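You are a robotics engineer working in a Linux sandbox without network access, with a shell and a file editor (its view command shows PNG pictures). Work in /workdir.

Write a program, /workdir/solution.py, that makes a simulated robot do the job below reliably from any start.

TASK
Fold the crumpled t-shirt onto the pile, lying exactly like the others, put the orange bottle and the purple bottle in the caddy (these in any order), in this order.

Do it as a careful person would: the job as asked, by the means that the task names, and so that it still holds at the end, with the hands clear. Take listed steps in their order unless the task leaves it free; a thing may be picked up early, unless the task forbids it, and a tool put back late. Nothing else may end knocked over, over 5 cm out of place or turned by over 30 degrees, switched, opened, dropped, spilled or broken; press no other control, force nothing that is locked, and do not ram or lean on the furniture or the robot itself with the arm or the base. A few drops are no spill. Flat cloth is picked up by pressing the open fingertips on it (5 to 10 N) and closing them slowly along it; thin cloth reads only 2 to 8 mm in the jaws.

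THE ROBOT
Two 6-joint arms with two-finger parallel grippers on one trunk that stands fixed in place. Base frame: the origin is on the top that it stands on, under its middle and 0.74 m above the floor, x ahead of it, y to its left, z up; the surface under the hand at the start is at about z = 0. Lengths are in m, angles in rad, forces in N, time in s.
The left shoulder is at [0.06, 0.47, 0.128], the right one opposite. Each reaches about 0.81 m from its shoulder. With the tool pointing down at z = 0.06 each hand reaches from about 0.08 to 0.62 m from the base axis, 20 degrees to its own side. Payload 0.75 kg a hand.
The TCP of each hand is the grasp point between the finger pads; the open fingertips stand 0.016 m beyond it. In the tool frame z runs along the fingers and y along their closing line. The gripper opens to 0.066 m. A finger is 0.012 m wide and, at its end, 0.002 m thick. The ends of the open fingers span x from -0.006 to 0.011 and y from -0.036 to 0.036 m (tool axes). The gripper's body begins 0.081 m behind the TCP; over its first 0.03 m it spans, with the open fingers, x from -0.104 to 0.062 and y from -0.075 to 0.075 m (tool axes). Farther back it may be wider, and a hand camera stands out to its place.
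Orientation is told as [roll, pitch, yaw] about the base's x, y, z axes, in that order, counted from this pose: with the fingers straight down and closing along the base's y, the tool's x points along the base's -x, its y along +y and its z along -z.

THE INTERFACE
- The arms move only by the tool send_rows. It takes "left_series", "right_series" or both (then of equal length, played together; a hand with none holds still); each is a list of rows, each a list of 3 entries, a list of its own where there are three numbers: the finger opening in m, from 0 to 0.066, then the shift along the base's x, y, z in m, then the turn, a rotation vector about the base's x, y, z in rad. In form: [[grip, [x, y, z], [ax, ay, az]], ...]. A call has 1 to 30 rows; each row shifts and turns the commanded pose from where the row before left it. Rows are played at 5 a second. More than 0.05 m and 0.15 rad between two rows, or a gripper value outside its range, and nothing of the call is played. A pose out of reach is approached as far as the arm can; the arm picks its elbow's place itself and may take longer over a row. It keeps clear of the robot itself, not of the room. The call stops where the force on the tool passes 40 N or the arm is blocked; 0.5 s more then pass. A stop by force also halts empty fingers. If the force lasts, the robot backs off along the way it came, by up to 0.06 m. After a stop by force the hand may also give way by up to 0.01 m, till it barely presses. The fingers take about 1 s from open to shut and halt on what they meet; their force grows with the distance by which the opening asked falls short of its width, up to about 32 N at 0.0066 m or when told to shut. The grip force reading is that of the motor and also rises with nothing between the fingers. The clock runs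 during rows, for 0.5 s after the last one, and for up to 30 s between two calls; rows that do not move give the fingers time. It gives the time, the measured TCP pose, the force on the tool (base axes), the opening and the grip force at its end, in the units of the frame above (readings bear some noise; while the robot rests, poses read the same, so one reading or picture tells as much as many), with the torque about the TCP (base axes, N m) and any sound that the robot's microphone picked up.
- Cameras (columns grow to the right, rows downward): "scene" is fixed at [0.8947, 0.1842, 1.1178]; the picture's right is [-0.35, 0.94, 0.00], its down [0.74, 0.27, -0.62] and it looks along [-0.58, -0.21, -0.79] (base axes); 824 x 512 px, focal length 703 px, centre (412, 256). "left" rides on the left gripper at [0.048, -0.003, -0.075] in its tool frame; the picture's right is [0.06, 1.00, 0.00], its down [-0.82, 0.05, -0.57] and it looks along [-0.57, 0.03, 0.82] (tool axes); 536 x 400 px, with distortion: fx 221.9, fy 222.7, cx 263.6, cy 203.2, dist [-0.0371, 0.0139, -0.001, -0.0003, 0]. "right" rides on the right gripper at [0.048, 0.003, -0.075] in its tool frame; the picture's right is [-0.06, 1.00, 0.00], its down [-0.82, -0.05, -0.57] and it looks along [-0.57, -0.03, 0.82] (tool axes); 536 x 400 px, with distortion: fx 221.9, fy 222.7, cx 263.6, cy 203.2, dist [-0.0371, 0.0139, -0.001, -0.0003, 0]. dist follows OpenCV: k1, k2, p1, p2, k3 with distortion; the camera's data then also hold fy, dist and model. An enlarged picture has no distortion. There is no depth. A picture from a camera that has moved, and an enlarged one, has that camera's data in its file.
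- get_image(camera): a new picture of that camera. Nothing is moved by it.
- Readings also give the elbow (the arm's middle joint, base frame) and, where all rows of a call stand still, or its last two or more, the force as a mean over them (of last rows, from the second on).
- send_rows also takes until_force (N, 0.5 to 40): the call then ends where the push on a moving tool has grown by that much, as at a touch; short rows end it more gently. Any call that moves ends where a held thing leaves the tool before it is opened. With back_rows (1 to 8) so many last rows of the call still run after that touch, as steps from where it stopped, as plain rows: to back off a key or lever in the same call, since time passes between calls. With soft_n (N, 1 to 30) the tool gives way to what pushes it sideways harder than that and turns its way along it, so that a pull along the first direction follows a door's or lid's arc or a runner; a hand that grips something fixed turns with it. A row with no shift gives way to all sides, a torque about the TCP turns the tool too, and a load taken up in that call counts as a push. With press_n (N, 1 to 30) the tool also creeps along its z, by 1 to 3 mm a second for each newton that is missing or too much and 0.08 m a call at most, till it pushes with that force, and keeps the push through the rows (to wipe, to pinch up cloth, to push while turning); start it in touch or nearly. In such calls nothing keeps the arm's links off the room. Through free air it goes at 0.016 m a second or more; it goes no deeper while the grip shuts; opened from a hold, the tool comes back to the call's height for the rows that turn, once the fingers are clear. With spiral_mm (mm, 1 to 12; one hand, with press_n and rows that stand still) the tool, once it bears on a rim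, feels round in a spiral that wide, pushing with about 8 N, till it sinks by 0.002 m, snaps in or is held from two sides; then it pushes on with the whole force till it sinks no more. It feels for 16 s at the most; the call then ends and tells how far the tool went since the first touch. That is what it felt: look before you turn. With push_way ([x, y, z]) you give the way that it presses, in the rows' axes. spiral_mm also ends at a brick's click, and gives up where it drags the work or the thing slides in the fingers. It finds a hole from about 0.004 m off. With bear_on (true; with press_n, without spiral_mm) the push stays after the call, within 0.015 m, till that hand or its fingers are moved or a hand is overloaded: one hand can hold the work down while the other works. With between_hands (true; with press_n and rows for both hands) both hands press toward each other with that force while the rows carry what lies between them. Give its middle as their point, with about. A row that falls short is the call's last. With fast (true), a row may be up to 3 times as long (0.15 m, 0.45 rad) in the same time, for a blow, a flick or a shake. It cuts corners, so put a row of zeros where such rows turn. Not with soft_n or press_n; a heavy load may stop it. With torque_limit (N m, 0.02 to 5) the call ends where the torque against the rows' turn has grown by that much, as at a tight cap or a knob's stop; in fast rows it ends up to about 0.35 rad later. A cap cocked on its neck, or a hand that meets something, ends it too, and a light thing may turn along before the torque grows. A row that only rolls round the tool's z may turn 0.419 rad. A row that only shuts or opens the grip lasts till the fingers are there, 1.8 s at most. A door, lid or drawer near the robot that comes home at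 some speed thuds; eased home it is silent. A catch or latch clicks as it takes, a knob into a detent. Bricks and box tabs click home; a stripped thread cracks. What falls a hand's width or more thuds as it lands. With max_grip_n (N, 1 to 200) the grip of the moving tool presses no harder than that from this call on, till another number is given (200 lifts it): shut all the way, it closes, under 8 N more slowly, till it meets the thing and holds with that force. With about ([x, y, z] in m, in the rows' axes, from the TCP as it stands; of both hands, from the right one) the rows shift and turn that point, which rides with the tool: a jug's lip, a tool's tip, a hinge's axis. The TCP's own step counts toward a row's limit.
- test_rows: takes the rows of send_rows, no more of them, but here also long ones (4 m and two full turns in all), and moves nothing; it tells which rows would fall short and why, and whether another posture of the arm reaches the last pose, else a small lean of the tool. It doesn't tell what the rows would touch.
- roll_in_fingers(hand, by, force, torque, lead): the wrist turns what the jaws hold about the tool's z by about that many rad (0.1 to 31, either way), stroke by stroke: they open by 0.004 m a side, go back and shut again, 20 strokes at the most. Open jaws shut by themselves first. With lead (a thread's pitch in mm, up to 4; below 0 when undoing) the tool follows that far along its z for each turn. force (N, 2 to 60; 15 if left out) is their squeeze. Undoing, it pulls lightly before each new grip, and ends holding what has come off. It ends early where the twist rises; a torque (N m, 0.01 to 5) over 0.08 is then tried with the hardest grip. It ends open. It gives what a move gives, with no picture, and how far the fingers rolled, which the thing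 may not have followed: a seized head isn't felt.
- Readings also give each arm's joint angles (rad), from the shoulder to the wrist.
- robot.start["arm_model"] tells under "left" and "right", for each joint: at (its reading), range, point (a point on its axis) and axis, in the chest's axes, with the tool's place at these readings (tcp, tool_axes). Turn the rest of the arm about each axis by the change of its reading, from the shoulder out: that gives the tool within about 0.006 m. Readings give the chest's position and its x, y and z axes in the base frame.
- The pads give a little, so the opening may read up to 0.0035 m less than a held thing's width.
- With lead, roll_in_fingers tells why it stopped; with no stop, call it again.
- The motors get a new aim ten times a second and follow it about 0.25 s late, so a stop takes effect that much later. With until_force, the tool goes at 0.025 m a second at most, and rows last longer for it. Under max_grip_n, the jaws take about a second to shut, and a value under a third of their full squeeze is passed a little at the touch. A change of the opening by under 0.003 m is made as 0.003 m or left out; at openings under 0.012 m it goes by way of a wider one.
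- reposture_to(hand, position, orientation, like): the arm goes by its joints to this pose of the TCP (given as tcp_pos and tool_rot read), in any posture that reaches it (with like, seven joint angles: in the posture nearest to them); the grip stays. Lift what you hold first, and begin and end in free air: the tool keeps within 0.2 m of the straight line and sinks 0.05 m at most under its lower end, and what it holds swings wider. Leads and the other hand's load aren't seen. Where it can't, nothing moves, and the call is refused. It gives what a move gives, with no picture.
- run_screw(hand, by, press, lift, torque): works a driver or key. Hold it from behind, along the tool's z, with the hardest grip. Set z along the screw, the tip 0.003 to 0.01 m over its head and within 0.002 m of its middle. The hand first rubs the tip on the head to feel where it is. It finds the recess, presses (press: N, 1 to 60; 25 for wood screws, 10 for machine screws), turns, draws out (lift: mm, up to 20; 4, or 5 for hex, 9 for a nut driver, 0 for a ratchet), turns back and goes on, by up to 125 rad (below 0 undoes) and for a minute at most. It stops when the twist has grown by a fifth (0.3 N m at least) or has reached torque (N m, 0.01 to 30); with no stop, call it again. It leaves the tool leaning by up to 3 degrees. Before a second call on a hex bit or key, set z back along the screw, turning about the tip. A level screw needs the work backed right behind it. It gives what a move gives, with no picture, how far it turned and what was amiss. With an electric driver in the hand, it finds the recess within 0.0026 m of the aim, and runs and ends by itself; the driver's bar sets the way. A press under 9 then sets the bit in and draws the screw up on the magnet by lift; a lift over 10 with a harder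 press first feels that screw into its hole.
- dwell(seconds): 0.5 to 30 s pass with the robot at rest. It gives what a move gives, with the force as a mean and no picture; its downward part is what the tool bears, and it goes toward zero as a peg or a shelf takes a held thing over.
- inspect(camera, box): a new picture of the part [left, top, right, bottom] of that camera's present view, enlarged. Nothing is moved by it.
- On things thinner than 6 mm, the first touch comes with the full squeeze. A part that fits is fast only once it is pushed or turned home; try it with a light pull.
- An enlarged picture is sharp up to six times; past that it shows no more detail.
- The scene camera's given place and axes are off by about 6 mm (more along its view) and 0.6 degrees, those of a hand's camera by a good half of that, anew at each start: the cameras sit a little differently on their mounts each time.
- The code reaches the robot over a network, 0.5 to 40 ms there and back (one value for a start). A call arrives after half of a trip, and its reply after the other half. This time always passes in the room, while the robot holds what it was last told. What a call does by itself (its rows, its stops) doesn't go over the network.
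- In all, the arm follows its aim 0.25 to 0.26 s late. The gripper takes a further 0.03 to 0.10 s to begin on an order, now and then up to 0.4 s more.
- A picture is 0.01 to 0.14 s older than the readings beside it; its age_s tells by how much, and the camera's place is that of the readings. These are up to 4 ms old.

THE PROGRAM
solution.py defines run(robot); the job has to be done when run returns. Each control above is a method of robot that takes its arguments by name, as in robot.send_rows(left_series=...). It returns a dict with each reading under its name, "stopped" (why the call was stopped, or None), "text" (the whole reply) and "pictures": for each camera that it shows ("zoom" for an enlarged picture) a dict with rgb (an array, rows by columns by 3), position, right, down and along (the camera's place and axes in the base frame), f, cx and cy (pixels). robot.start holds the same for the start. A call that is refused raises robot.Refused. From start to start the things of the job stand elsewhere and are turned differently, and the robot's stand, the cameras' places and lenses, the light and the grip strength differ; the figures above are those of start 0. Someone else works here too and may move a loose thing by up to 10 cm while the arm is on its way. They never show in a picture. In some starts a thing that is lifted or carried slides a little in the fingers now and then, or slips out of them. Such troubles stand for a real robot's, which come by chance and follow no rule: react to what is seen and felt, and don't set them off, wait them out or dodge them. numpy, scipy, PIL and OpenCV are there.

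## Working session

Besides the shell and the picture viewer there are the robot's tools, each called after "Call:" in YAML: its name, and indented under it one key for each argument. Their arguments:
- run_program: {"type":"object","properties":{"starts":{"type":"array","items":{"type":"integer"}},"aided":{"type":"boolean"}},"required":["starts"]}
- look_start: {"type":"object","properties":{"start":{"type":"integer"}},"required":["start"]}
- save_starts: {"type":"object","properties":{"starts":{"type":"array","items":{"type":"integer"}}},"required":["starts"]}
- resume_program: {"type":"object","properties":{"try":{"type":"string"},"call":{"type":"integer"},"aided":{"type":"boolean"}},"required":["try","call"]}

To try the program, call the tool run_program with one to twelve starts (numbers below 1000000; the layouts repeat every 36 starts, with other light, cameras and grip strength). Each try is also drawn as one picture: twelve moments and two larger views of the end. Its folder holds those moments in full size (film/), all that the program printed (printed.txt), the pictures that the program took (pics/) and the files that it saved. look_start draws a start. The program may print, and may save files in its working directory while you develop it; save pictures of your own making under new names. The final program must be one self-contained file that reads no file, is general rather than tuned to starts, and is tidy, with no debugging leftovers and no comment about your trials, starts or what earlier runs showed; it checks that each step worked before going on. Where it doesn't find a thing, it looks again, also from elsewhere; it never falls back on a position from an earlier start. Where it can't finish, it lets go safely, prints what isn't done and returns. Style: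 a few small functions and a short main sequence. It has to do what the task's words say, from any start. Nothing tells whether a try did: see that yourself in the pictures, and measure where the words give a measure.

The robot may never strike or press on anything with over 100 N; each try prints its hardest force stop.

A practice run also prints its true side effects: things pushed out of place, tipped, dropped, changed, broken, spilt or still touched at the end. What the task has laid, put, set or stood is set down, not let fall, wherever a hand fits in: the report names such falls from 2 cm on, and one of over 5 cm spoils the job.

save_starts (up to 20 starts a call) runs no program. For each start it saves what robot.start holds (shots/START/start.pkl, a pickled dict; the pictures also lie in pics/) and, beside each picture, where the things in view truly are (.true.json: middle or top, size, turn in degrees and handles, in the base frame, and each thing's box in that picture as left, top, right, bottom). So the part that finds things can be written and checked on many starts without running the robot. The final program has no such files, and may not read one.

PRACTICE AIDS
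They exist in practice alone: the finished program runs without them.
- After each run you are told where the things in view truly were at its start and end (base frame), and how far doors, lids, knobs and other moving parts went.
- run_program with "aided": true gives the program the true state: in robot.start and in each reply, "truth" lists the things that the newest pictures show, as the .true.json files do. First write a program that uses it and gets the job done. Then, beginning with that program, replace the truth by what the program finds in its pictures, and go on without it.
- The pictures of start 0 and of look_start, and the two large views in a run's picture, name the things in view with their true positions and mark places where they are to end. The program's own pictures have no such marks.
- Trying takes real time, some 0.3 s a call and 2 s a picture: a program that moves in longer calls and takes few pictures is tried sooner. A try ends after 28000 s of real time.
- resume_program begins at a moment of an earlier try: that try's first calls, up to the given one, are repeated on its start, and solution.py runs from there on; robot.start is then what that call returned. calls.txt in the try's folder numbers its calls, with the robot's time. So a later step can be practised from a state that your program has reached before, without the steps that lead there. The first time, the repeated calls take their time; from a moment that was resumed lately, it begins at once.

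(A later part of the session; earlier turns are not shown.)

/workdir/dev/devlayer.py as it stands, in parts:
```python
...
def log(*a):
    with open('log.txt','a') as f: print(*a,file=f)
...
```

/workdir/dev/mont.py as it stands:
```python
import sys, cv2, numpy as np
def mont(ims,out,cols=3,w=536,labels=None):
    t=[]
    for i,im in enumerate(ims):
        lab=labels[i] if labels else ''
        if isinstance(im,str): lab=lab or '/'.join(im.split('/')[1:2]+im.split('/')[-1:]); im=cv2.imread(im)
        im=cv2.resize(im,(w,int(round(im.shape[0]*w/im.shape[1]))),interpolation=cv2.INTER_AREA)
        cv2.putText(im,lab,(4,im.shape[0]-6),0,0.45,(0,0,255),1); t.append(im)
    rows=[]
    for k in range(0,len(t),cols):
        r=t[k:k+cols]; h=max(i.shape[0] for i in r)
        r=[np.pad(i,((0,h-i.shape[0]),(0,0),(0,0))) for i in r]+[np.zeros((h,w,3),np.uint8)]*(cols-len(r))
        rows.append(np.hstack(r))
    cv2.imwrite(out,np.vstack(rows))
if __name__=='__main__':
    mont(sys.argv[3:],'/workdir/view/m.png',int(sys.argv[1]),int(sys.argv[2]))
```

```bash
cd /workdir; cat > dev/rep.sh <<'EOF'
#!/bin/bash
cd /workdir; for d in runs/$1_start*; do echo "$d $(grep -o "'lane': np.float64([0-9.]\{5\}" $d/log.txt | tail -c 6)"; grep '^> l\|^> true' $d/log.txt | sed "s/array//g; s/'path': \[(90, -0.005), //; s/, (31.*\]} {/ {/; s/  */ /g" | cut -c1-200; done
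EOF
chmod +x dev/rep.sh; dev/rep.sh 048; f=""; for d in runs/048_start*; do f="$f $(ls $d/top*.png | tail -2) $(ls $d/laid*.png 2>/dev/null || ls $d/top*.png | tail -1)"; done; python3 dev/mont.py 6 330 $f
```

```text
runs/048_start101 
> lay {(83, -0.028), (60, -0.062) {'left': ([0.199, 0.07 ]), 'right': ([ 0.2 , -0.07])} [ 0.273 0.311 -19.347] [-0.111 -0.092 0.111 0.092] [0.071 0. ]
> laid [-0. -0. -0.033] [-0.122 -0.104 0.106 0.089] [ 0.038 -0.008]
> true corners [[-110, 73], [-94, -96], [87, 75], [105, -84]] neck [-112, -22] hem [[-72, -55, 56], [-84, 44, 58]] top 0.091 open 0.26
runs/048_start13 
> lay {(80, -0.024), (58, -0.042) {'left': ([0.199, 0.07 ]), 'right': ([ 0.206, -0.07 ])} [ 0.281 0.274 -14.876] [-0.111 -0.093 0.111 0.093] [0.071 0.001]
> laid [ 0. -0. -0.04] [-0.119 -0.096 0.128 0.096] [0.058 0.005]
> true corners [[-96, 88], [-90, -89], [110, 82], [117, -78]] neck [-102, -1] hem [[-37, -45, 52], [-58, 45, 54]] top 0.09 open 0.29
runs/048_start15 
> lay {(83, -0.028), (60, -0.062) {'left': ([0.203, 0.069]), 'right': ([ 0.191, -0.069])} [ 0.29 0.278 -14.173] [-0.11 -0.093 0.11 0.093] [0.071 0.002]
> laid [ 0.001 -0. 0.008] [-0.124 -0.1 0.116 0.092] [ 0.051 -0.006]
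> true corners [[-110, 73], [-104, -89], [97, 82], [106, -85]] neck [-111, -18] hem [[-66, -51, 54], [-65, 33, 59]] top 0.091 open 0.28
runs/048_start16 
runs/048_start18 0.046
> lay {(80, -0.024), (58, -0.042) {'left': ([0.198, 0.074]), 'right': ([ 0.198, -0.074])} [ 0.366 0.278 -11.658] [-0.112 -0.093 0.112 0.093] [0.073 0.002]
> laid [ 0.001 -0. 0.082] [-0.119 -0.097 0.129 0.091] [ 0.063 -0.004]
> true corners [[-106, -74], [-101, 79], [104, 83], [117, -77]] neck [-102, -20] hem [[-51, -34, 55], [-55, 51, 55]] top 0.101 open 0.28
runs/048_start72 0.073
runs/048_start74 
> lay {(83, -0.028), (60, -0.062) {'left': ([0.221, 0.072]), 'right': ([ 0.209, -0.072])} [ 0.301 0.264 -17.057] [-0.11 -0.093 0.11 0.093] [0.07 0.002]
> laid [ 0. -0. -0.044] [-0.12 -0.097 0.139 0.092] [ 0.058 -0.002]
> true corners [[-94, -96], [-88, 75], [117, -75], [121, 88]] neck [-106, 1] hem [[-40, -31, 58], [3, -3, 57]] top 0.092 open 0.27
runs/048_start77 
> lay {(83, -0.028), (60, -0.062) {'left': ([0.235, 0.067]), 'right': ([ 0.227, -0.067])} [ 0.308 0.285 -11.489] [-0.111 -0.094 0.111 0.094] [0.071 0.002]
runs/048_start82 0.063
> lay {(83, -0.028), (60, -0.062) {'left': ([0.211, 0.073]), 'right': ([ 0.205, -0.073])} [ 0.339 0.312 -11.83 ] [-0.111 -0.092 0.111 0.092] [0.072 0.002]
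> laid [0.003 0.004 2.39 ] [-0.125 -0.093 0.138 0.101] [ 0.051 -0.004]
> true corners [[-108, -80], [-106, 89], [125, -70], [136, 63]] neck [-117, 0] hem [[-32, -23, 54], [-20, 42, 53]] top 0.091 open 0.31
runs/048_start86 
> lay {(80, -0.024), (58, -0.042) {'left': ([0.2 , 0.064]), 'right': ([ 0.199, -0.064])} [ 0.285 0.264 -15.857] [-0.111 -0.093 0.111 0.093] [0.071 0.002]
> laid [ 0. -0. 0.271] [-0.122 -0.104 0.12 0.091] [ 0.051 -0.007]
> true corners [[-108, 78], [-78, -105], [99, 79], [115, -76]] neck [-105, -17] hem [[-45, -46, 51], [-67, 58, 55]] top 0.089 open 0.27
runs/048_start92 
> lay {(83, -0.028), (60, -0.062) {'left': ([0.207, 0.075]), 'right': ([ 0.209, -0.075])} [ 0.288 0.295 -15.684] [-0.111 -0.093 0.111 0.093] [0.071 0.002]
> laid [ 0.001 -0. -0.052] [-0.116 -0.098 0.127 0.095] [ 0.056 -0. ]
> true corners [[-76, -96], [-74, 90], [113, -94], [119, 75]] neck [-97, 0] hem [[-45, -35, 55], [-37, 38, 55]] top 0.092 open 0.27
runs/048_start97 
> lay {(80, -0.024), (58, -0.042) {'left': ([0.208, 0.074]), 'right': ([ 0.21 , -0.074])} [ 0.287 0.295 -13.865] [-0.11 -0.093 0.11 0.093] [0.071 0.002]
> laid [0. 0. 0.055] [-0.117 -0.096 0.133 0.107] [0.053 0.008]
> true corners [[-99, -66], [-75, 108], [118, 85], [128, -87]] neck [-101, 22] hem [[-12, -55, 54], [-30, 45, 56]] top 0.096 open 0.31
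```

View /workdir/view/m.png

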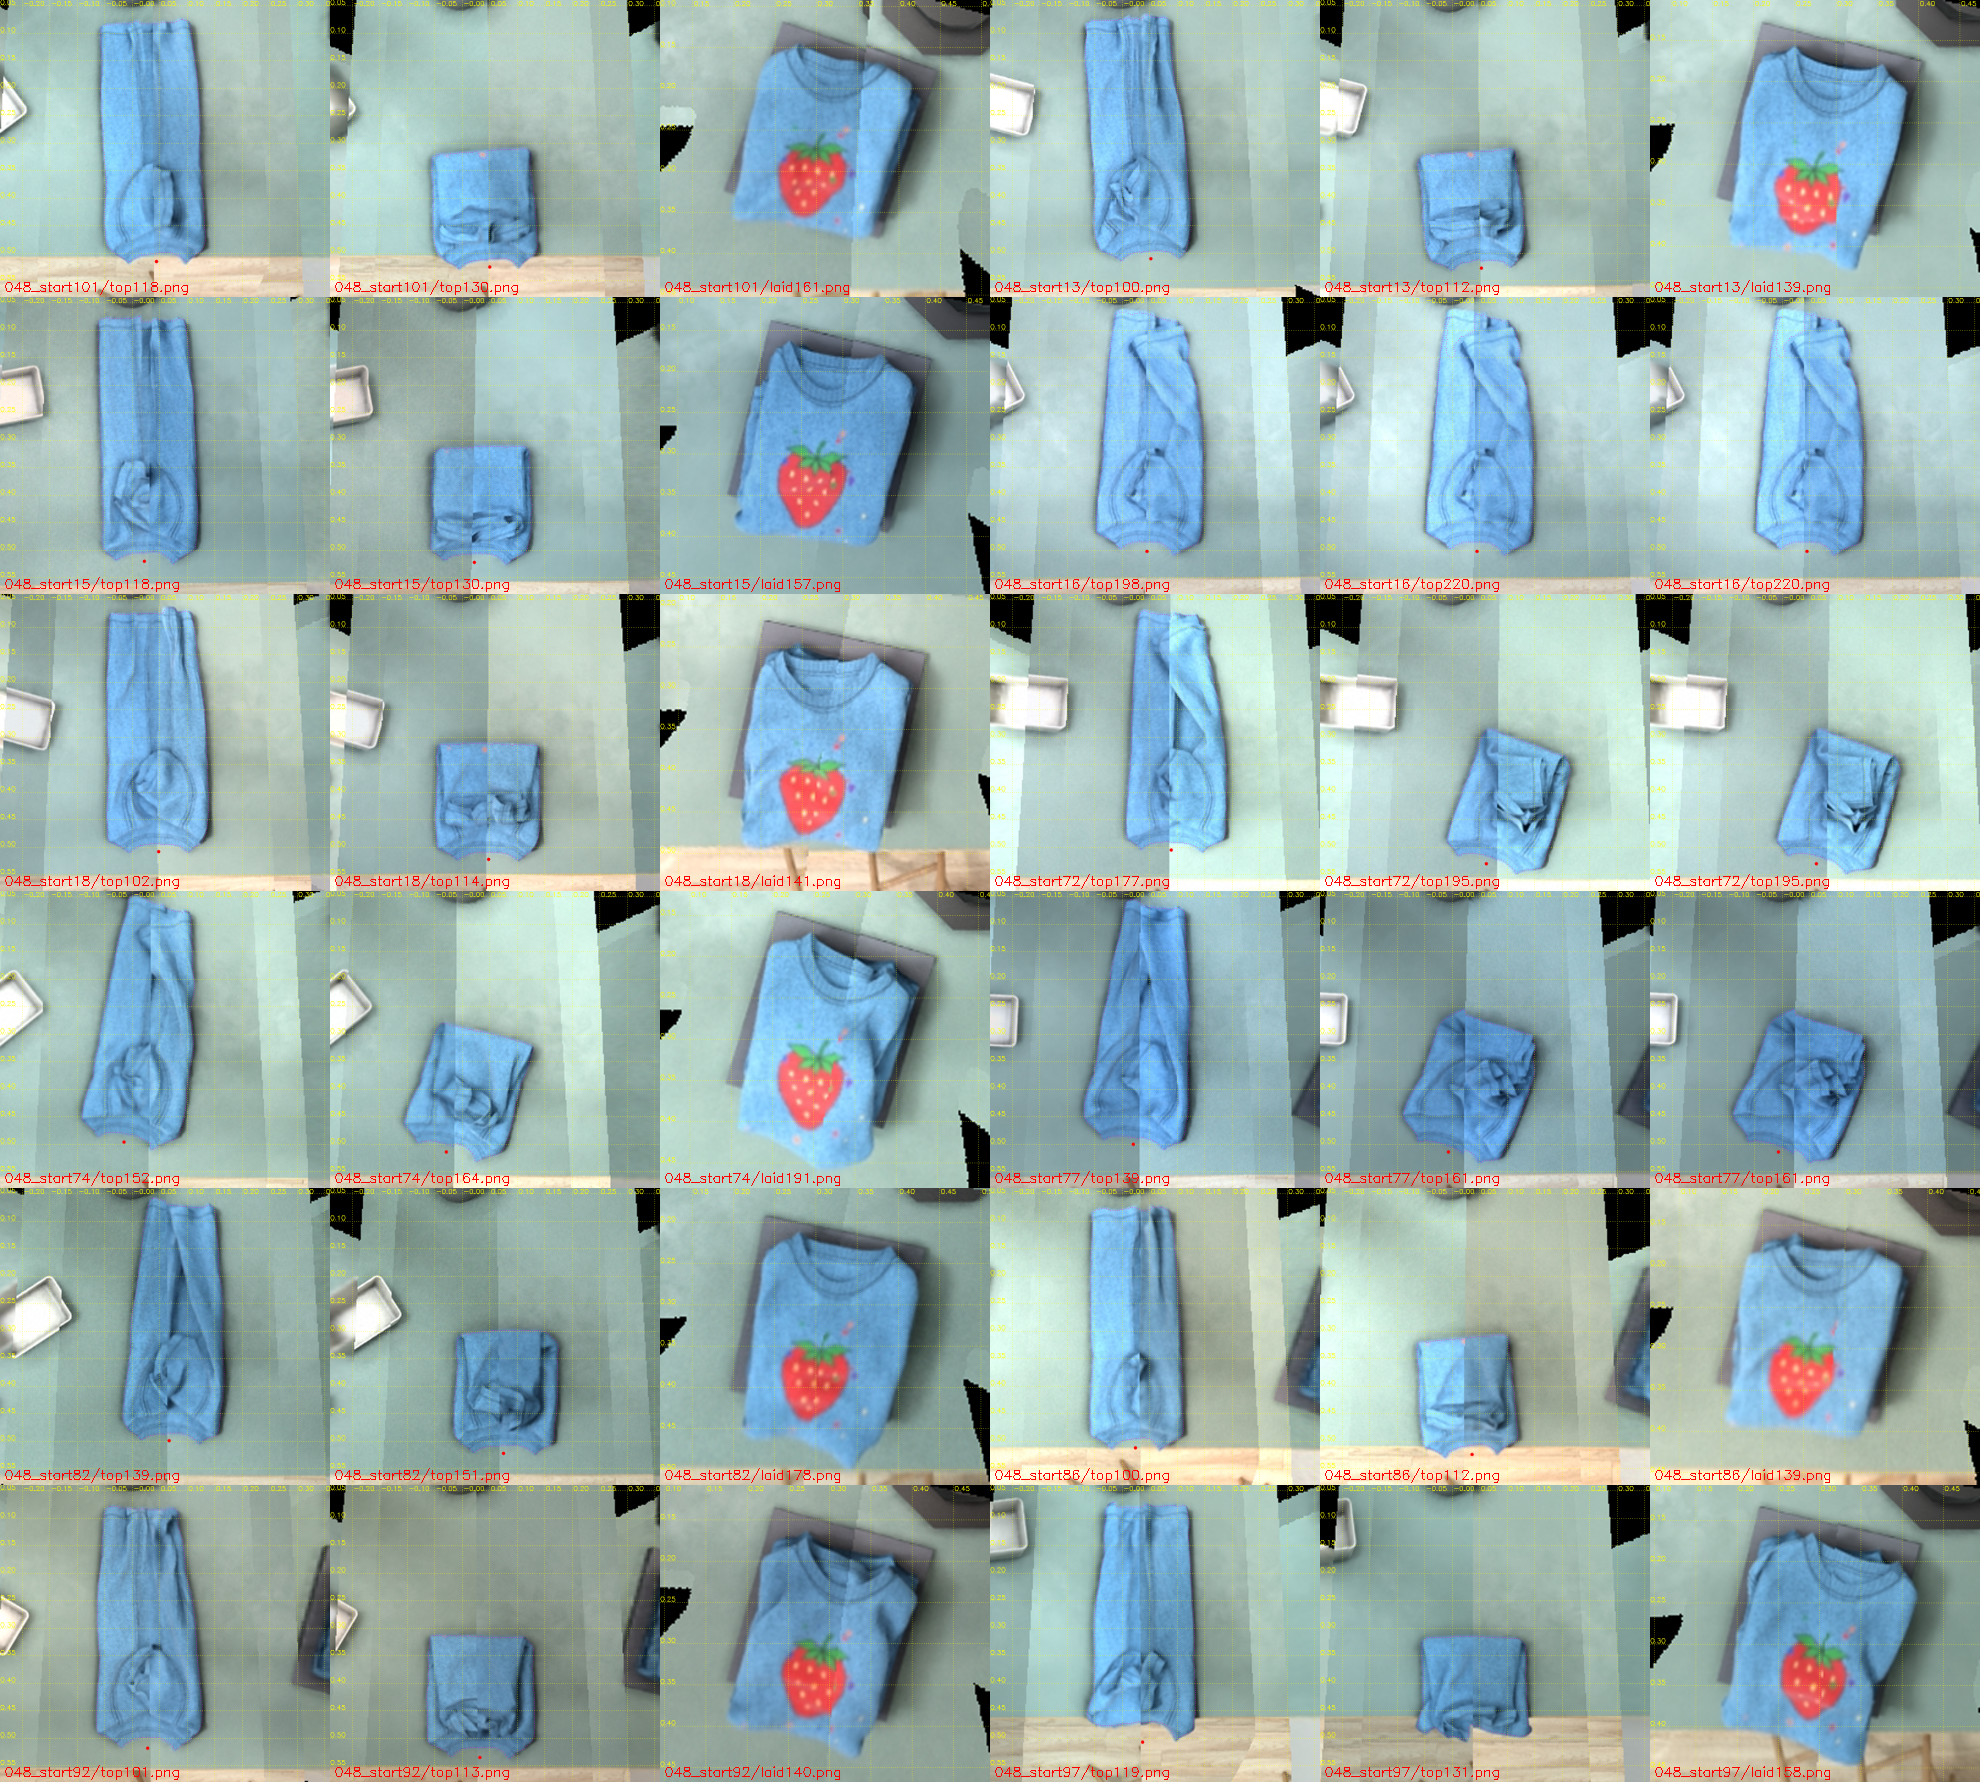

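```bash
cd /workdir; ls src dev; wc -l src/*.py; cat mk2.sh; cat src/f_shirt.py
```

```text
dev:
acts.py
ba.py
base.py
cal.py
caltest.py
calx.py
camerr.py
colstat.py
devlayer.py
e1.py
e10.py
e11.py
e12.py
e13.py
e14.py
e15.py
e16.py
e17.py
e18.py
e19.py
e2.py
e20.py
e21.py
e22.py
e23.py
e24.py
e25.py
e26.py
e27.py
e28.py
e29.py
e3.py
e30.py
e31.py
e4.py
e40.py
e41.py
e44.py
e45.py
e46.py
e47.py
e5.py
e6.py
e7.py
e8.py
e9.py
ed.py
full.py
hi.py
hooks.py
lay.py
mont.py
noboth.py
off.py
off2.py
p2.py
p3.py
rep.sh
t1.py
t2.py
top.py
vis.py

src:
a_arms.py
b_vision.py
c_finding.py
d_board.py
e_bottles.py
f_shirt.py
g_job.py
  209 src/a_arms.py
  191 src/b_vision.py
  173 src/c_finding.py
   72 src/d_board.py
  170 src/e_bottles.py
  226 src/f_shirt.py
   77 src/g_job.py
 1118 total
#!/bin/bash
cd /workdir; cat src/*.py dev/devlayer.py "$@" > solution.py; python3 -m py_compile solution.py && date


# ---------------------------------------------------------------- the shirt

LENGTH, HEM, PILE_TOP = 0.43, 0.295, 0.05
# A flap of the shirt: how far below the collar it is gripped, how far out it may stay, how far inside its edge
# it is gripped, the width it is folded to on each side, and the heights at which it is carried and let go.
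SLEEVE = 0.125, 0.125, 0.012, {"left": 0.225, "right": 0.225}, 0.09, 0.03
FLANK = 0.372, 0.105, 0.007, {"left": 0.168, "right": 0.183}, 0.035, 0.022
PAUSE = dict.fromkeys(SIDE, ())


def holding(arms, hands=SIDE):
    if any(arms.width(hand) < EMPTY for hand in hands):
        raise Failed("the cloth is not in the fingers")


def pinch(arms, grips, opening, z=0.003):
    """Presses the open fingertips on the cloth and closes them along it; grips: hand -> (place, axes)."""
    def stop(height):
        return {hand: (at(place, z + height), axes @ turn(twist * UP), opening) for hand, (place, axes) in grips.items()}

    for twist, force, height in ((0, 7, 0.14), (0.3, 8, 0.05), (-0.3, 9, 0.05)):
        still = dict.fromkeys(grips, ())
        arms.move(stop(height), stop(0.05), stop(0.012))
        arms.move(stop(0.001), step=0.008)
        arms.move(still, still, still, dict.fromkeys(grips, (None, None, 0)), press_n=force, push_way=[0, 0, -1])
        arms.aim.update({hand: axes for hand, (_, axes) in grips.items()})
        grips = {hand: grips[hand] for hand in grips if arms.width(hand) < EMPTY}
        if not grips:
            return
        arms.rise(grips, z + 0.04)
    raise Failed("the cloth can't be pinched up")


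def unroll(arms, ends, toward):
    """Lets go at `ends`: the leading finger lifts away and the other strokes the pinched edge out flat."""
    ahead = at(direction(toward), 0)
    axes = {hand: tilt(22, toward) @ arms.aim[hand] for hand in ends}

    def stop(along, rise):
        return {hand: (ends[hand] + ahead * (0.02 + along) + UP * (0.011 + rise), axes[hand], 0.06) for hand in ends}

    arms.move({hand: (ends[hand],) for hand in ends}, dict.fromkeys(ends, (None, None, 0.016)))
    arms.move(stop(0, 0), stop(0.03, 0.003), step=0.01)
    arms.move(stop(0.04, 0.1))


def carry_over(arms, ends, rises, path):
    """Carries what the hands hold to `ends` along a path of (part of the way, part of each hand's rise)."""
    starts = {hand: arms.tip(hand) for hand in ends}
    arms.move(*[{hand: (starts[hand] + (ends[hand] - starts[hand]) * part + UP * rises[hand] * up,) for hand in ends}
                for part, up in path], step=0.025)
    holding(arms, ends)


def abreast(lane, half, *places):
    """Stops for both hands, `half` to either side of y = lane, at these (x, z)."""
    return [{hand: (vec(x, lane + side * half, z),) for hand, side in SIDE.items()} for x, z in places]


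def spread_by_cuffs(arms, heap, lane):
    """Lifts the heap by its two farthest tips, the cuffs, and draws the body out flat, hem to the robot."""
    edge = shirt_outline(arms, heap, [0.19])
    spans = np.linalg.norm(edge[:, None] - edge, axis=2)
    right, left = sorted(edge[list(np.unravel_index(spans.argmax(), spans.shape))], key=lambda tip: tip[1])
    angle = bearing(left - right)
    left, right = left + frame(angle) @ vec(-0.026, 0.022), right + frame(angle) @ vec(0.019, 0.006)
    headings = {"left": angle - 180, "right": bearing(right - SHOULDER["right"][:2])}
    pinch(arms, {"left": (left, tool(headings["left"])), "right": (right, tool(headings["right"]))}, 0.032)

    def stop(part, half, z):
        middle = (left + right) / 2 * (1 - part) + vec(0.24, lane) * part
        return {hand: (at(middle + side * half * direction(angle + (90 - angle) * part), z),
                       tool(headings[hand] + (90 - angle) * part)) for hand, side in SIDE.items()}

    arms.move(stop(0, 0.11, 0.07), stop(0.5, 0.175, 0.2), stop(1, 0.21, 0.34), stop(1, 0.22, 0.38), step=0.035)
    holding(arms)
    arms.move(*abreast(lane, 0.21, (0.08, 0.33)), PAUSE, step=0.03)
    arms.move(*abreast(lane, 0.21, (0.12, 0.27), (0.22, 0.18), (0.35, 0.07), (0.44, 0.015)), step=0.025)
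    holding(arms)
    arms.move(dict.fromkeys(SIDE, (None, None, 0.036)))


def hem_corners(edge):
    hem = edge[edge[:, 0] < edge[:, 0].min() + 0.07]
    return {hand: hem[(hem @ direction(135 * side)).argmax()] for hand, side in SIDE.items()}


def overhangs(edge, brink):
    """Whether the shoulders hang over the table's end."""
    over = edge[edge[:, 0] > brink + 0.004, 1]
    return len(over) > 0 and np.ptp(over) > 0.15


def collar_of(edge, brink):
    """The middle between the collar's two tips, which bound the outline unless they hang over the table's end."""
    if overhangs(edge, brink):
        over = edge[edge[:, 0] > brink + 0.004, 1]
        return vec(np.percentile(edge[:, 0], 5) + LENGTH, (over.min() + over.max()) / 2)
    hull = cv2.convexHull(edge.astype(np.float32))[:, 0]
    sides = np.roll(hull, -1, 0) - hull
    facing = unit(sides)[:, 1] - (np.hypot(*sides.T) < 0.06)
    return (hull + sides / 2)[facing.argmax()]


def hang_by_hem(arms, corners, lane):
    """Lifts the shirt by the corners of its hem and lays it down at full length."""
    if not 0.24 < np.hypot(*corners["left"] - corners["right"]) < 0.34:
        raise Failed("the hem does not lie open")
    pinch(arms, {hand: (corners[hand] + vec(0.013, -0.006 * side), tool()) for hand, side in SIDE.items()}, 0.04)
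    x, half = arms.tip("left")[0], HEM / 2 - 0.01
    arms.move(*abreast(lane, half, (x + 0.02, 0.08), (x + 0.11, 0.22), (0.39, 0.33), (0.46, 0.44)), step=0.04)
    holding(arms)
    arms.move(*abreast(lane, half, (0.56, 0.44), (0.615, 0.39)), PAUSE, PAUSE, PAUSE,
              *abreast(lane, half, (0.54, 0.3), (0.41, 0.18), (0.28, 0.07), (0.2, 0.03), (0.115, 0.02)), step=0.03)
    holding(arms)
    arms.move(*abreast(lane, half, (0.11, 0.008)), dict.fromkeys(SIDE, (None, None, 0.04)))


def lay_face_down(arms, lane, brink):
    """Hangs the shirt by its hem till it lies straight and at full length; gives its outline."""
    for attempt in range(6):
        edge = shirt_outline(arms, vec(0.31, lane))
        corners, collar = hem_corners(edge), collar_of(edge, brink)
        side = min(np.hypot(*collar - corner) for corner in corners.values())
        hem = np.hypot(*corners["left"] - corners["right"])
        log("flat?", corners, collar, np.round(side, 3), round(hem, 3))
        if max(np.hypot(LENGTH, HEM / 2) - side, HEM - hem) < 0.01 + 0.005 * attempt and edge[:, 0].min() < 0.12:
            return edge
        with arms.trying():
            hang_by_hem(arms, corners, lane)
    raise Failed("the shirt does not lie flat")


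def fold_in(arms, edge, collar, axes, which, flaps):
    """Folds in those of the flaps (hand -> flap) that stand out on one side; tells whether there were any."""
    along, across = ((edge - collar) @ axes).T * [[-1], [SIDE[which]]]
    grips, ends, rises = {}, {}, {}
    for hand, (level, allowed, inset, widths, rises[hand], z) in flaps.items():
        level = min(level, np.percentile(along, 97) - 0.04)
        out = across[abs(along - level) < 0.008].max()
        log("fold", which, hand, collar, bearing(axes[:, 0]), level, out)
        if out > allowed:
            grip, end = (collar + axes @ vec(-level, SIDE[which] * y) for y in (out - inset, widths[which] - out + inset))
            grips[hand], ends[hand] = (grip, tool(bearing(axes[:, 0]))), at(end, z)
    if grips:
        for hand in SIDE.keys() - grips.keys():
            arms.rest(hand)
        arc = np.radians([25, 50, 75, 90, 90, 110, 135, 160, 180])
        with arms.trying():
            pinch(arms, grips, 0.036)
            carry_over(arms, ends, rises, zip((1 - np.cos(arc)) / 2, np.sin(arc)))
            unroll(arms, ends, bearing(-SIDE[which] * axes[:, 1]))
    return bool(grips)


def fold_sides(arms, edge, lane, brink):
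    """Folds each side in with both hands, then whatever did not stay with one; gives the outline and the collar."""
    foot, collar = sum(hem_corners(edge).values()) / 2, collar_of(edge, brink)
    both = [("right", {"right": SLEEVE, "left": FLANK}), ("left", {"left": SLEEVE, "right": FLANK})]
    for which, flaps in both + 2 * [(hand, {hand: flap}) for flap in (SLEEVE, FLANK) for hand in SIDE]:
        if fold_in(arms, edge, collar, frame(bearing(collar - foot)), which, flaps):
            edge = shirt_outline(arms, vec(0.31, lane))
            collar = collar if overhangs(edge, brink) else collar_of(edge, brink)
    if np.ptp(edge @ direction(bearing(collar - foot) + 90)) > FOLDED[1] + 0.05:
        raise Failed("the sides do not stay folded in")
    return edge, collar


def end_corners(edge, toward, inset):
    """Two places just inside the end of the shirt that lies `toward` a bearing, `inset` from its sides."""
    out, across = (edge @ frame(toward)).T
    end = across[out > np.percentile(out, 95) - 0.035]
    middle, half = (end.max() + end.min()) / 2, max(np.ptp(end) / 2 - inset, 0.064)
    places = [frame(toward) @ vec(out[abs(across - y) < 0.012].max() - 0.012, y) for y in (middle + half, middle - half)]
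    return dict(zip(SIDE, sorted(places, key=lambda place: -place[1]))), half


def halve(arms, edge, collar, brink):
    """Folds the hem over onto the shoulders; gives the outline of the folded shirt and where its collar is."""
    for _ in range(3):
        corners, half = end_corners(edge, 180, 0.016)
        grips = {hand: np.maximum(corner, (0.11, -1)) for hand, corner in corners.items()}
        chest = edge[abs(edge[:, 0] - collar[0] + 0.1) < 0.03, 1]
        goal = vec(collar[0] - 0.032, (chest.min() + chest.max()) / 2)
        axes = frame(bearing(goal - sum(corners.values()) / 2))
        with arms.trying():
            pinch(arms, {hand: (grips[hand], tool(-90 * side, 25)) for hand, side in SIDE.items()}, 0.04, 0.007)
            ends = {hand: at(goal + axes @ vec(corners[hand][0] - grips[hand][0], side * half), 0.03)
                    for hand, side in SIDE.items()}
            carry_over(arms, ends, dict.fromkeys(SIDE, 0.125), [(0.38, 1), (0.55, 1), (1, 0)])
            arms.move({hand: (ends[hand] - 0.004 * UP,) for hand in SIDE}, dict.fromkeys(SIDE, (None, None, 0.04)))
        edge = shirt_outline(arms, vec(0.36, collar[1]), z=0.012)
        fold = np.percentile(edge[:, 0], 10)
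        if collar[0] - fold < LENGTH / 2 + 0.04:
            collar = collar_of(edge, brink)
            return edge, vec(2 * fold + LENGTH - 0.04 - goal[0], collar[1]) if overhangs(edge, brink) else collar
    raise Failed("the shirt does not stay folded in half")


def lift_by_fold(arms, edge, collar):
    """Lifts the folded shirt by the corners of its fold; gives each grip's (way from the collar, way to its left)."""
    grips, _ = end_corners(edge, 180, 0.02)
    pinch(arms, {hand: (grips[hand], tool(-90 * side, 24)) for hand, side in SIDE.items()}, 0.045, 0.009)
    arms.move(*[{hand: (at(grips[hand] + vec(ahead, 0), z),) for hand in SIDE}
                for ahead, z in ((0.025, 0.07), (0.07, 0.16), (0.12, 0.23), (0.13, PILE_TOP + 0.27))], step=0.03)
    holding(arms)
    axes = frame(bearing(collar - sum(grips.values()) / 2))
    return {hand: (grips[hand] - collar) @ axes * (-1, 1) for hand in SIDE}


def lay_on_pile(arms, holds, pile):
    """Lays the shirt, which hangs by its fold, on the pile, collar first, so that it comes to lie face up."""
    def stop(slope, spare):
        places = {}
        for hand, (way, aside) in holds.items():
            along, up = (way + spare) * direction(slope) + (-0.106, 0.012)
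            places[hand] = at(pile[:2] + frame(pile[2]) @ vec(along, aside), PILE_TOP + up), tool(pile[2] - 90 * SIDE[hand], 24)
        return places

    arms.move(stop(90, 0.035), PAUSE, PAUSE, step=0.03)
    holding(arms)
    arms.move(*[stop(*place) for place in VARIANT['path']], step=0.022)
    holding(arms)
    unroll(arms, {hand: place for hand, (place, _) in stop(*VARIANT['path'][-1]).items()}, pile[2])
```

```bash
cd /workdir; cat src/g_job.py; cat dev/hooks.py dev/noboth.py dev/full.py; cat dev/rep.sh
```

```text
# ---------------------------------------------------------------- the job

class Scene:
    """Where the things are; `lane` is the y of the line along which the shirt is folded."""

    def __init__(self, arms):
        cameras = survey(arms)
        self.heap, self.pile = shirts_in(arms, cameras)
        self.room = bare_table(arms, cameras)
        self.brink = table_end(self.room)
        self.caddy = fit_caddy(arms, cameras)
        if self.caddy is None:
            self.caddy = find_caddy(arms, None)
        self.bottles = {colour: spot_bottle(arms, cameras, colour) for colour in COLOURS}
        for colour in COLOURS:
            if self.bottles[colour] is None:
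                self.bottles[colour] = find_bottle(arms, colour, None, 0)
        x, y = rim(self.caddy).T
        self.lane = max(0.03, (y + np.where(x < 0.32, 0.175, 0.21)).max())


def fold_shirt(arms, scene):
    """Folds the crumpled shirt on the table; gives its outline and its length."""
    for colour in sorted(COLOURS, key=lambda colour: scene.bottles[colour][1]):
        if scene.bottles[colour][1] > scene.lane - 0.33:
            park_bottle(arms, scene, colour, scene.lane - 0.33)
    spread_by_cuffs(arms, scene.heap, max(scene.lane, rim(scene.caddy)[:, 1].max() + 0.22))
    edge = lay_face_down(arms, scene.lane, scene.brink)
    edge, collar = fold_sides(arms, edge, scene.lane, scene.brink)
    return halve(arms, edge, collar, scene.brink)


def stack(arms, edge, collar, board, cameras):
    """Lays the folded shirt on the pile, and checks that its edges and its print lie like those under it."""
    model, model_print = top_shirt(arms, cameras, board, PILE_TOP - 0.005)
    pile = board + (*frame(board[2]) @ bounds(model, board).mean(0), 0)
    holds = lift_by_fold(arms, edge, collar)
    log("> lay", VARIANT, holds, pile, bounds(model, pile).ravel(), (model_print - pile[:2]) @ frame(pile[2]))
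    lay_on_pile(arms, holds, pile)
    arms.rest("right")
    seen, cameras = find_board(arms, board)
    edge, its_print = top_shirt(arms, cameras, board, PILE_TOP + 0.03)
    log("> laid", seen - board, bounds(edge, pile).ravel(), (its_print - pile[:2]) @ frame(pile[2]))
    laid(arms, cameras, pile)


def shirt_onto_pile(arms, scene):
    """Folds the shirt and lays it on the pile, which is slid within reach of both hands for that, and back."""
    edge, collar = fold_shirt(arms, scene)
    arms.rest("right")
    home, _ = find_board(arms, vec(*scene.pile, 0))
    board, cameras = fetch_pile(arms, home, edge)
    do(arms, "laying the shirt neatly on the pile", stack, edge, collar, board, cameras)
    arms.rest("right")
    return_pile(arms, board, home)


def do(arms, what, step, *arguments):
    """Runs one part of the job; where it can't be finished, lets go and says so."""
    try:
        return step(arms, *arguments)
    except (Failed, arms.robot.Refused) as trouble:
        print(f"Not done: {what}: {trouble}")
        arms.let_go()


def run(robot):
    arms = Arms(robot)
    scene = do(arms, "finding the things, and so the whole job", Scene)
    if scene:
        do(arms, "folding the shirt onto the pile", shirt_onto_pile, scene)
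        do(arms, "taking the left hand away", Arms.rest, "left")
        for colour in sorted(COLOURS, key=lambda colour: np.hypot(*scene.bottles[colour][:2] - scene.caddy[:2])):
            do(arms, f"putting the {colour} bottle in the caddy", stow_bottle, scene, colour)
        do(arms, "taking the right hand away", Arms.rest, "right")
_so=shirt_outline
def shirt_outline(arms,*a,**k):
    global _gm
    e=_so(arms,*a,**k); spy=arms.robot; v=_gm
    m=np.zeros(GRID.shape[:2],np.uint8); cv2.fillPoly(m,[np.round((e-GRID[0,0])/CELL).astype(np.int32)[:,::-1]],1)
    dbg(f'top{spy.n:03d}.png',v.rgb,[m],[collar_of(e,spy.mem["scene"].brink if "scene" in spy.mem else 1)],box=(0.04,0.58,-0.24,0.36)); t=spy.thing(); np.save(f'edge{spy.n:03d}.npy',e)
    if t: log('   truth',t['own_corners'],'neck',t['neck'],'top',t['top_z'],'corners',t['corners'])
    return e
_g=garments
def garments(v):
    global _gm
    _gm=v; return _g(v)
def judge(spy):
    """truth: package corners in the frame of the pile's top shirt"""
    t=spy.thing(); p=[x for x in spy.truth or () if x['name']=='folded t-shirt']
    if t and p:
        p=max(p,key=lambda x:x['centre'][2]); F=frame(p['yaw']%180-90); c=np.array(p['centre'][:2])
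        f=lambda q:np.round((np.array(q)[...,:2]-c)@F*1000).astype(int).tolist()
        log('> true corners',sorted(f(t['corners'])),'neck',f(t['neck']),'hem',[f(q)+[int(q[2]*1000)] for q in t['own_corners'][:2]],'top',t['top_z'],'open',t['lies_open'])

def laid(arms,cams,board):
    spy=arms.robot; judge(spy); pickle.dump((cams,board),open(f'laid{spy.n:03d}.pkl','wb'))
    dbg(f'laid{spy.n:03d}.png',Map(arms,cams,0.07).rgb,box=(board[0]-0.18,board[0]+0.18,board[1]-0.2,board[1]+0.2),k=3)
_sv=survey
def survey(arms):
    cams=_sv(arms); pickle.dump((cams,[arms.robot.truth]+[arms.robot.start.get('truth')]),open('views.pkl','wb')); return cams
_si=Scene.__init__
def _init(self,arms):
    global VARIANT; VARIANT=VARIANTS[int(arms.robot.start['left_tcp_pos'][0]*1e4)%len(VARIANTS)]
    _si(self,arms); import types; arms.robot.mem['scene']=types.SimpleNamespace(); arms.robot.mem['scene'].__dict__.update(self.__dict__); del arms.robot.mem['scene'].room
    log('>',{k:v for k,v in self.__dict__.items() if k!='room'})
Scene.__init__=_init
VARIANTS=[dict(path=[(90,-0.005),(83,-0.028),(60,-0.062),(31,-0.06),(11,-0.035),(4.5,-0.018)]),dict(path=[(90,-0.005),(80,-0.024),(58,-0.042),(31,-0.04),(12,-0.028),(4.5,-0.018)])]
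VARIANT=VARIANTS[0]
def stow_bottle(*a): pass
_run=run; _ai=Arms.__init__
def _ainit(self,robot): _ai(self,robot); robot.arms=self
Arms.__init__=_ainit
def run(robot): _run(Spy(robot))
#!/bin/bash
cd /workdir; for d in runs/$1_start*; do echo "$d $(grep -o "'lane': np.float64([0-9.]\{5\}" $d/log.txt | tail -c 6)"; grep '^> l\|^> true' $d/log.txt | sed "s/array//g; s/'path': \[(90, -0.005), //; s/, (31.*\]} {/ {/; s/  */ /g" | cut -c1-200; done
```

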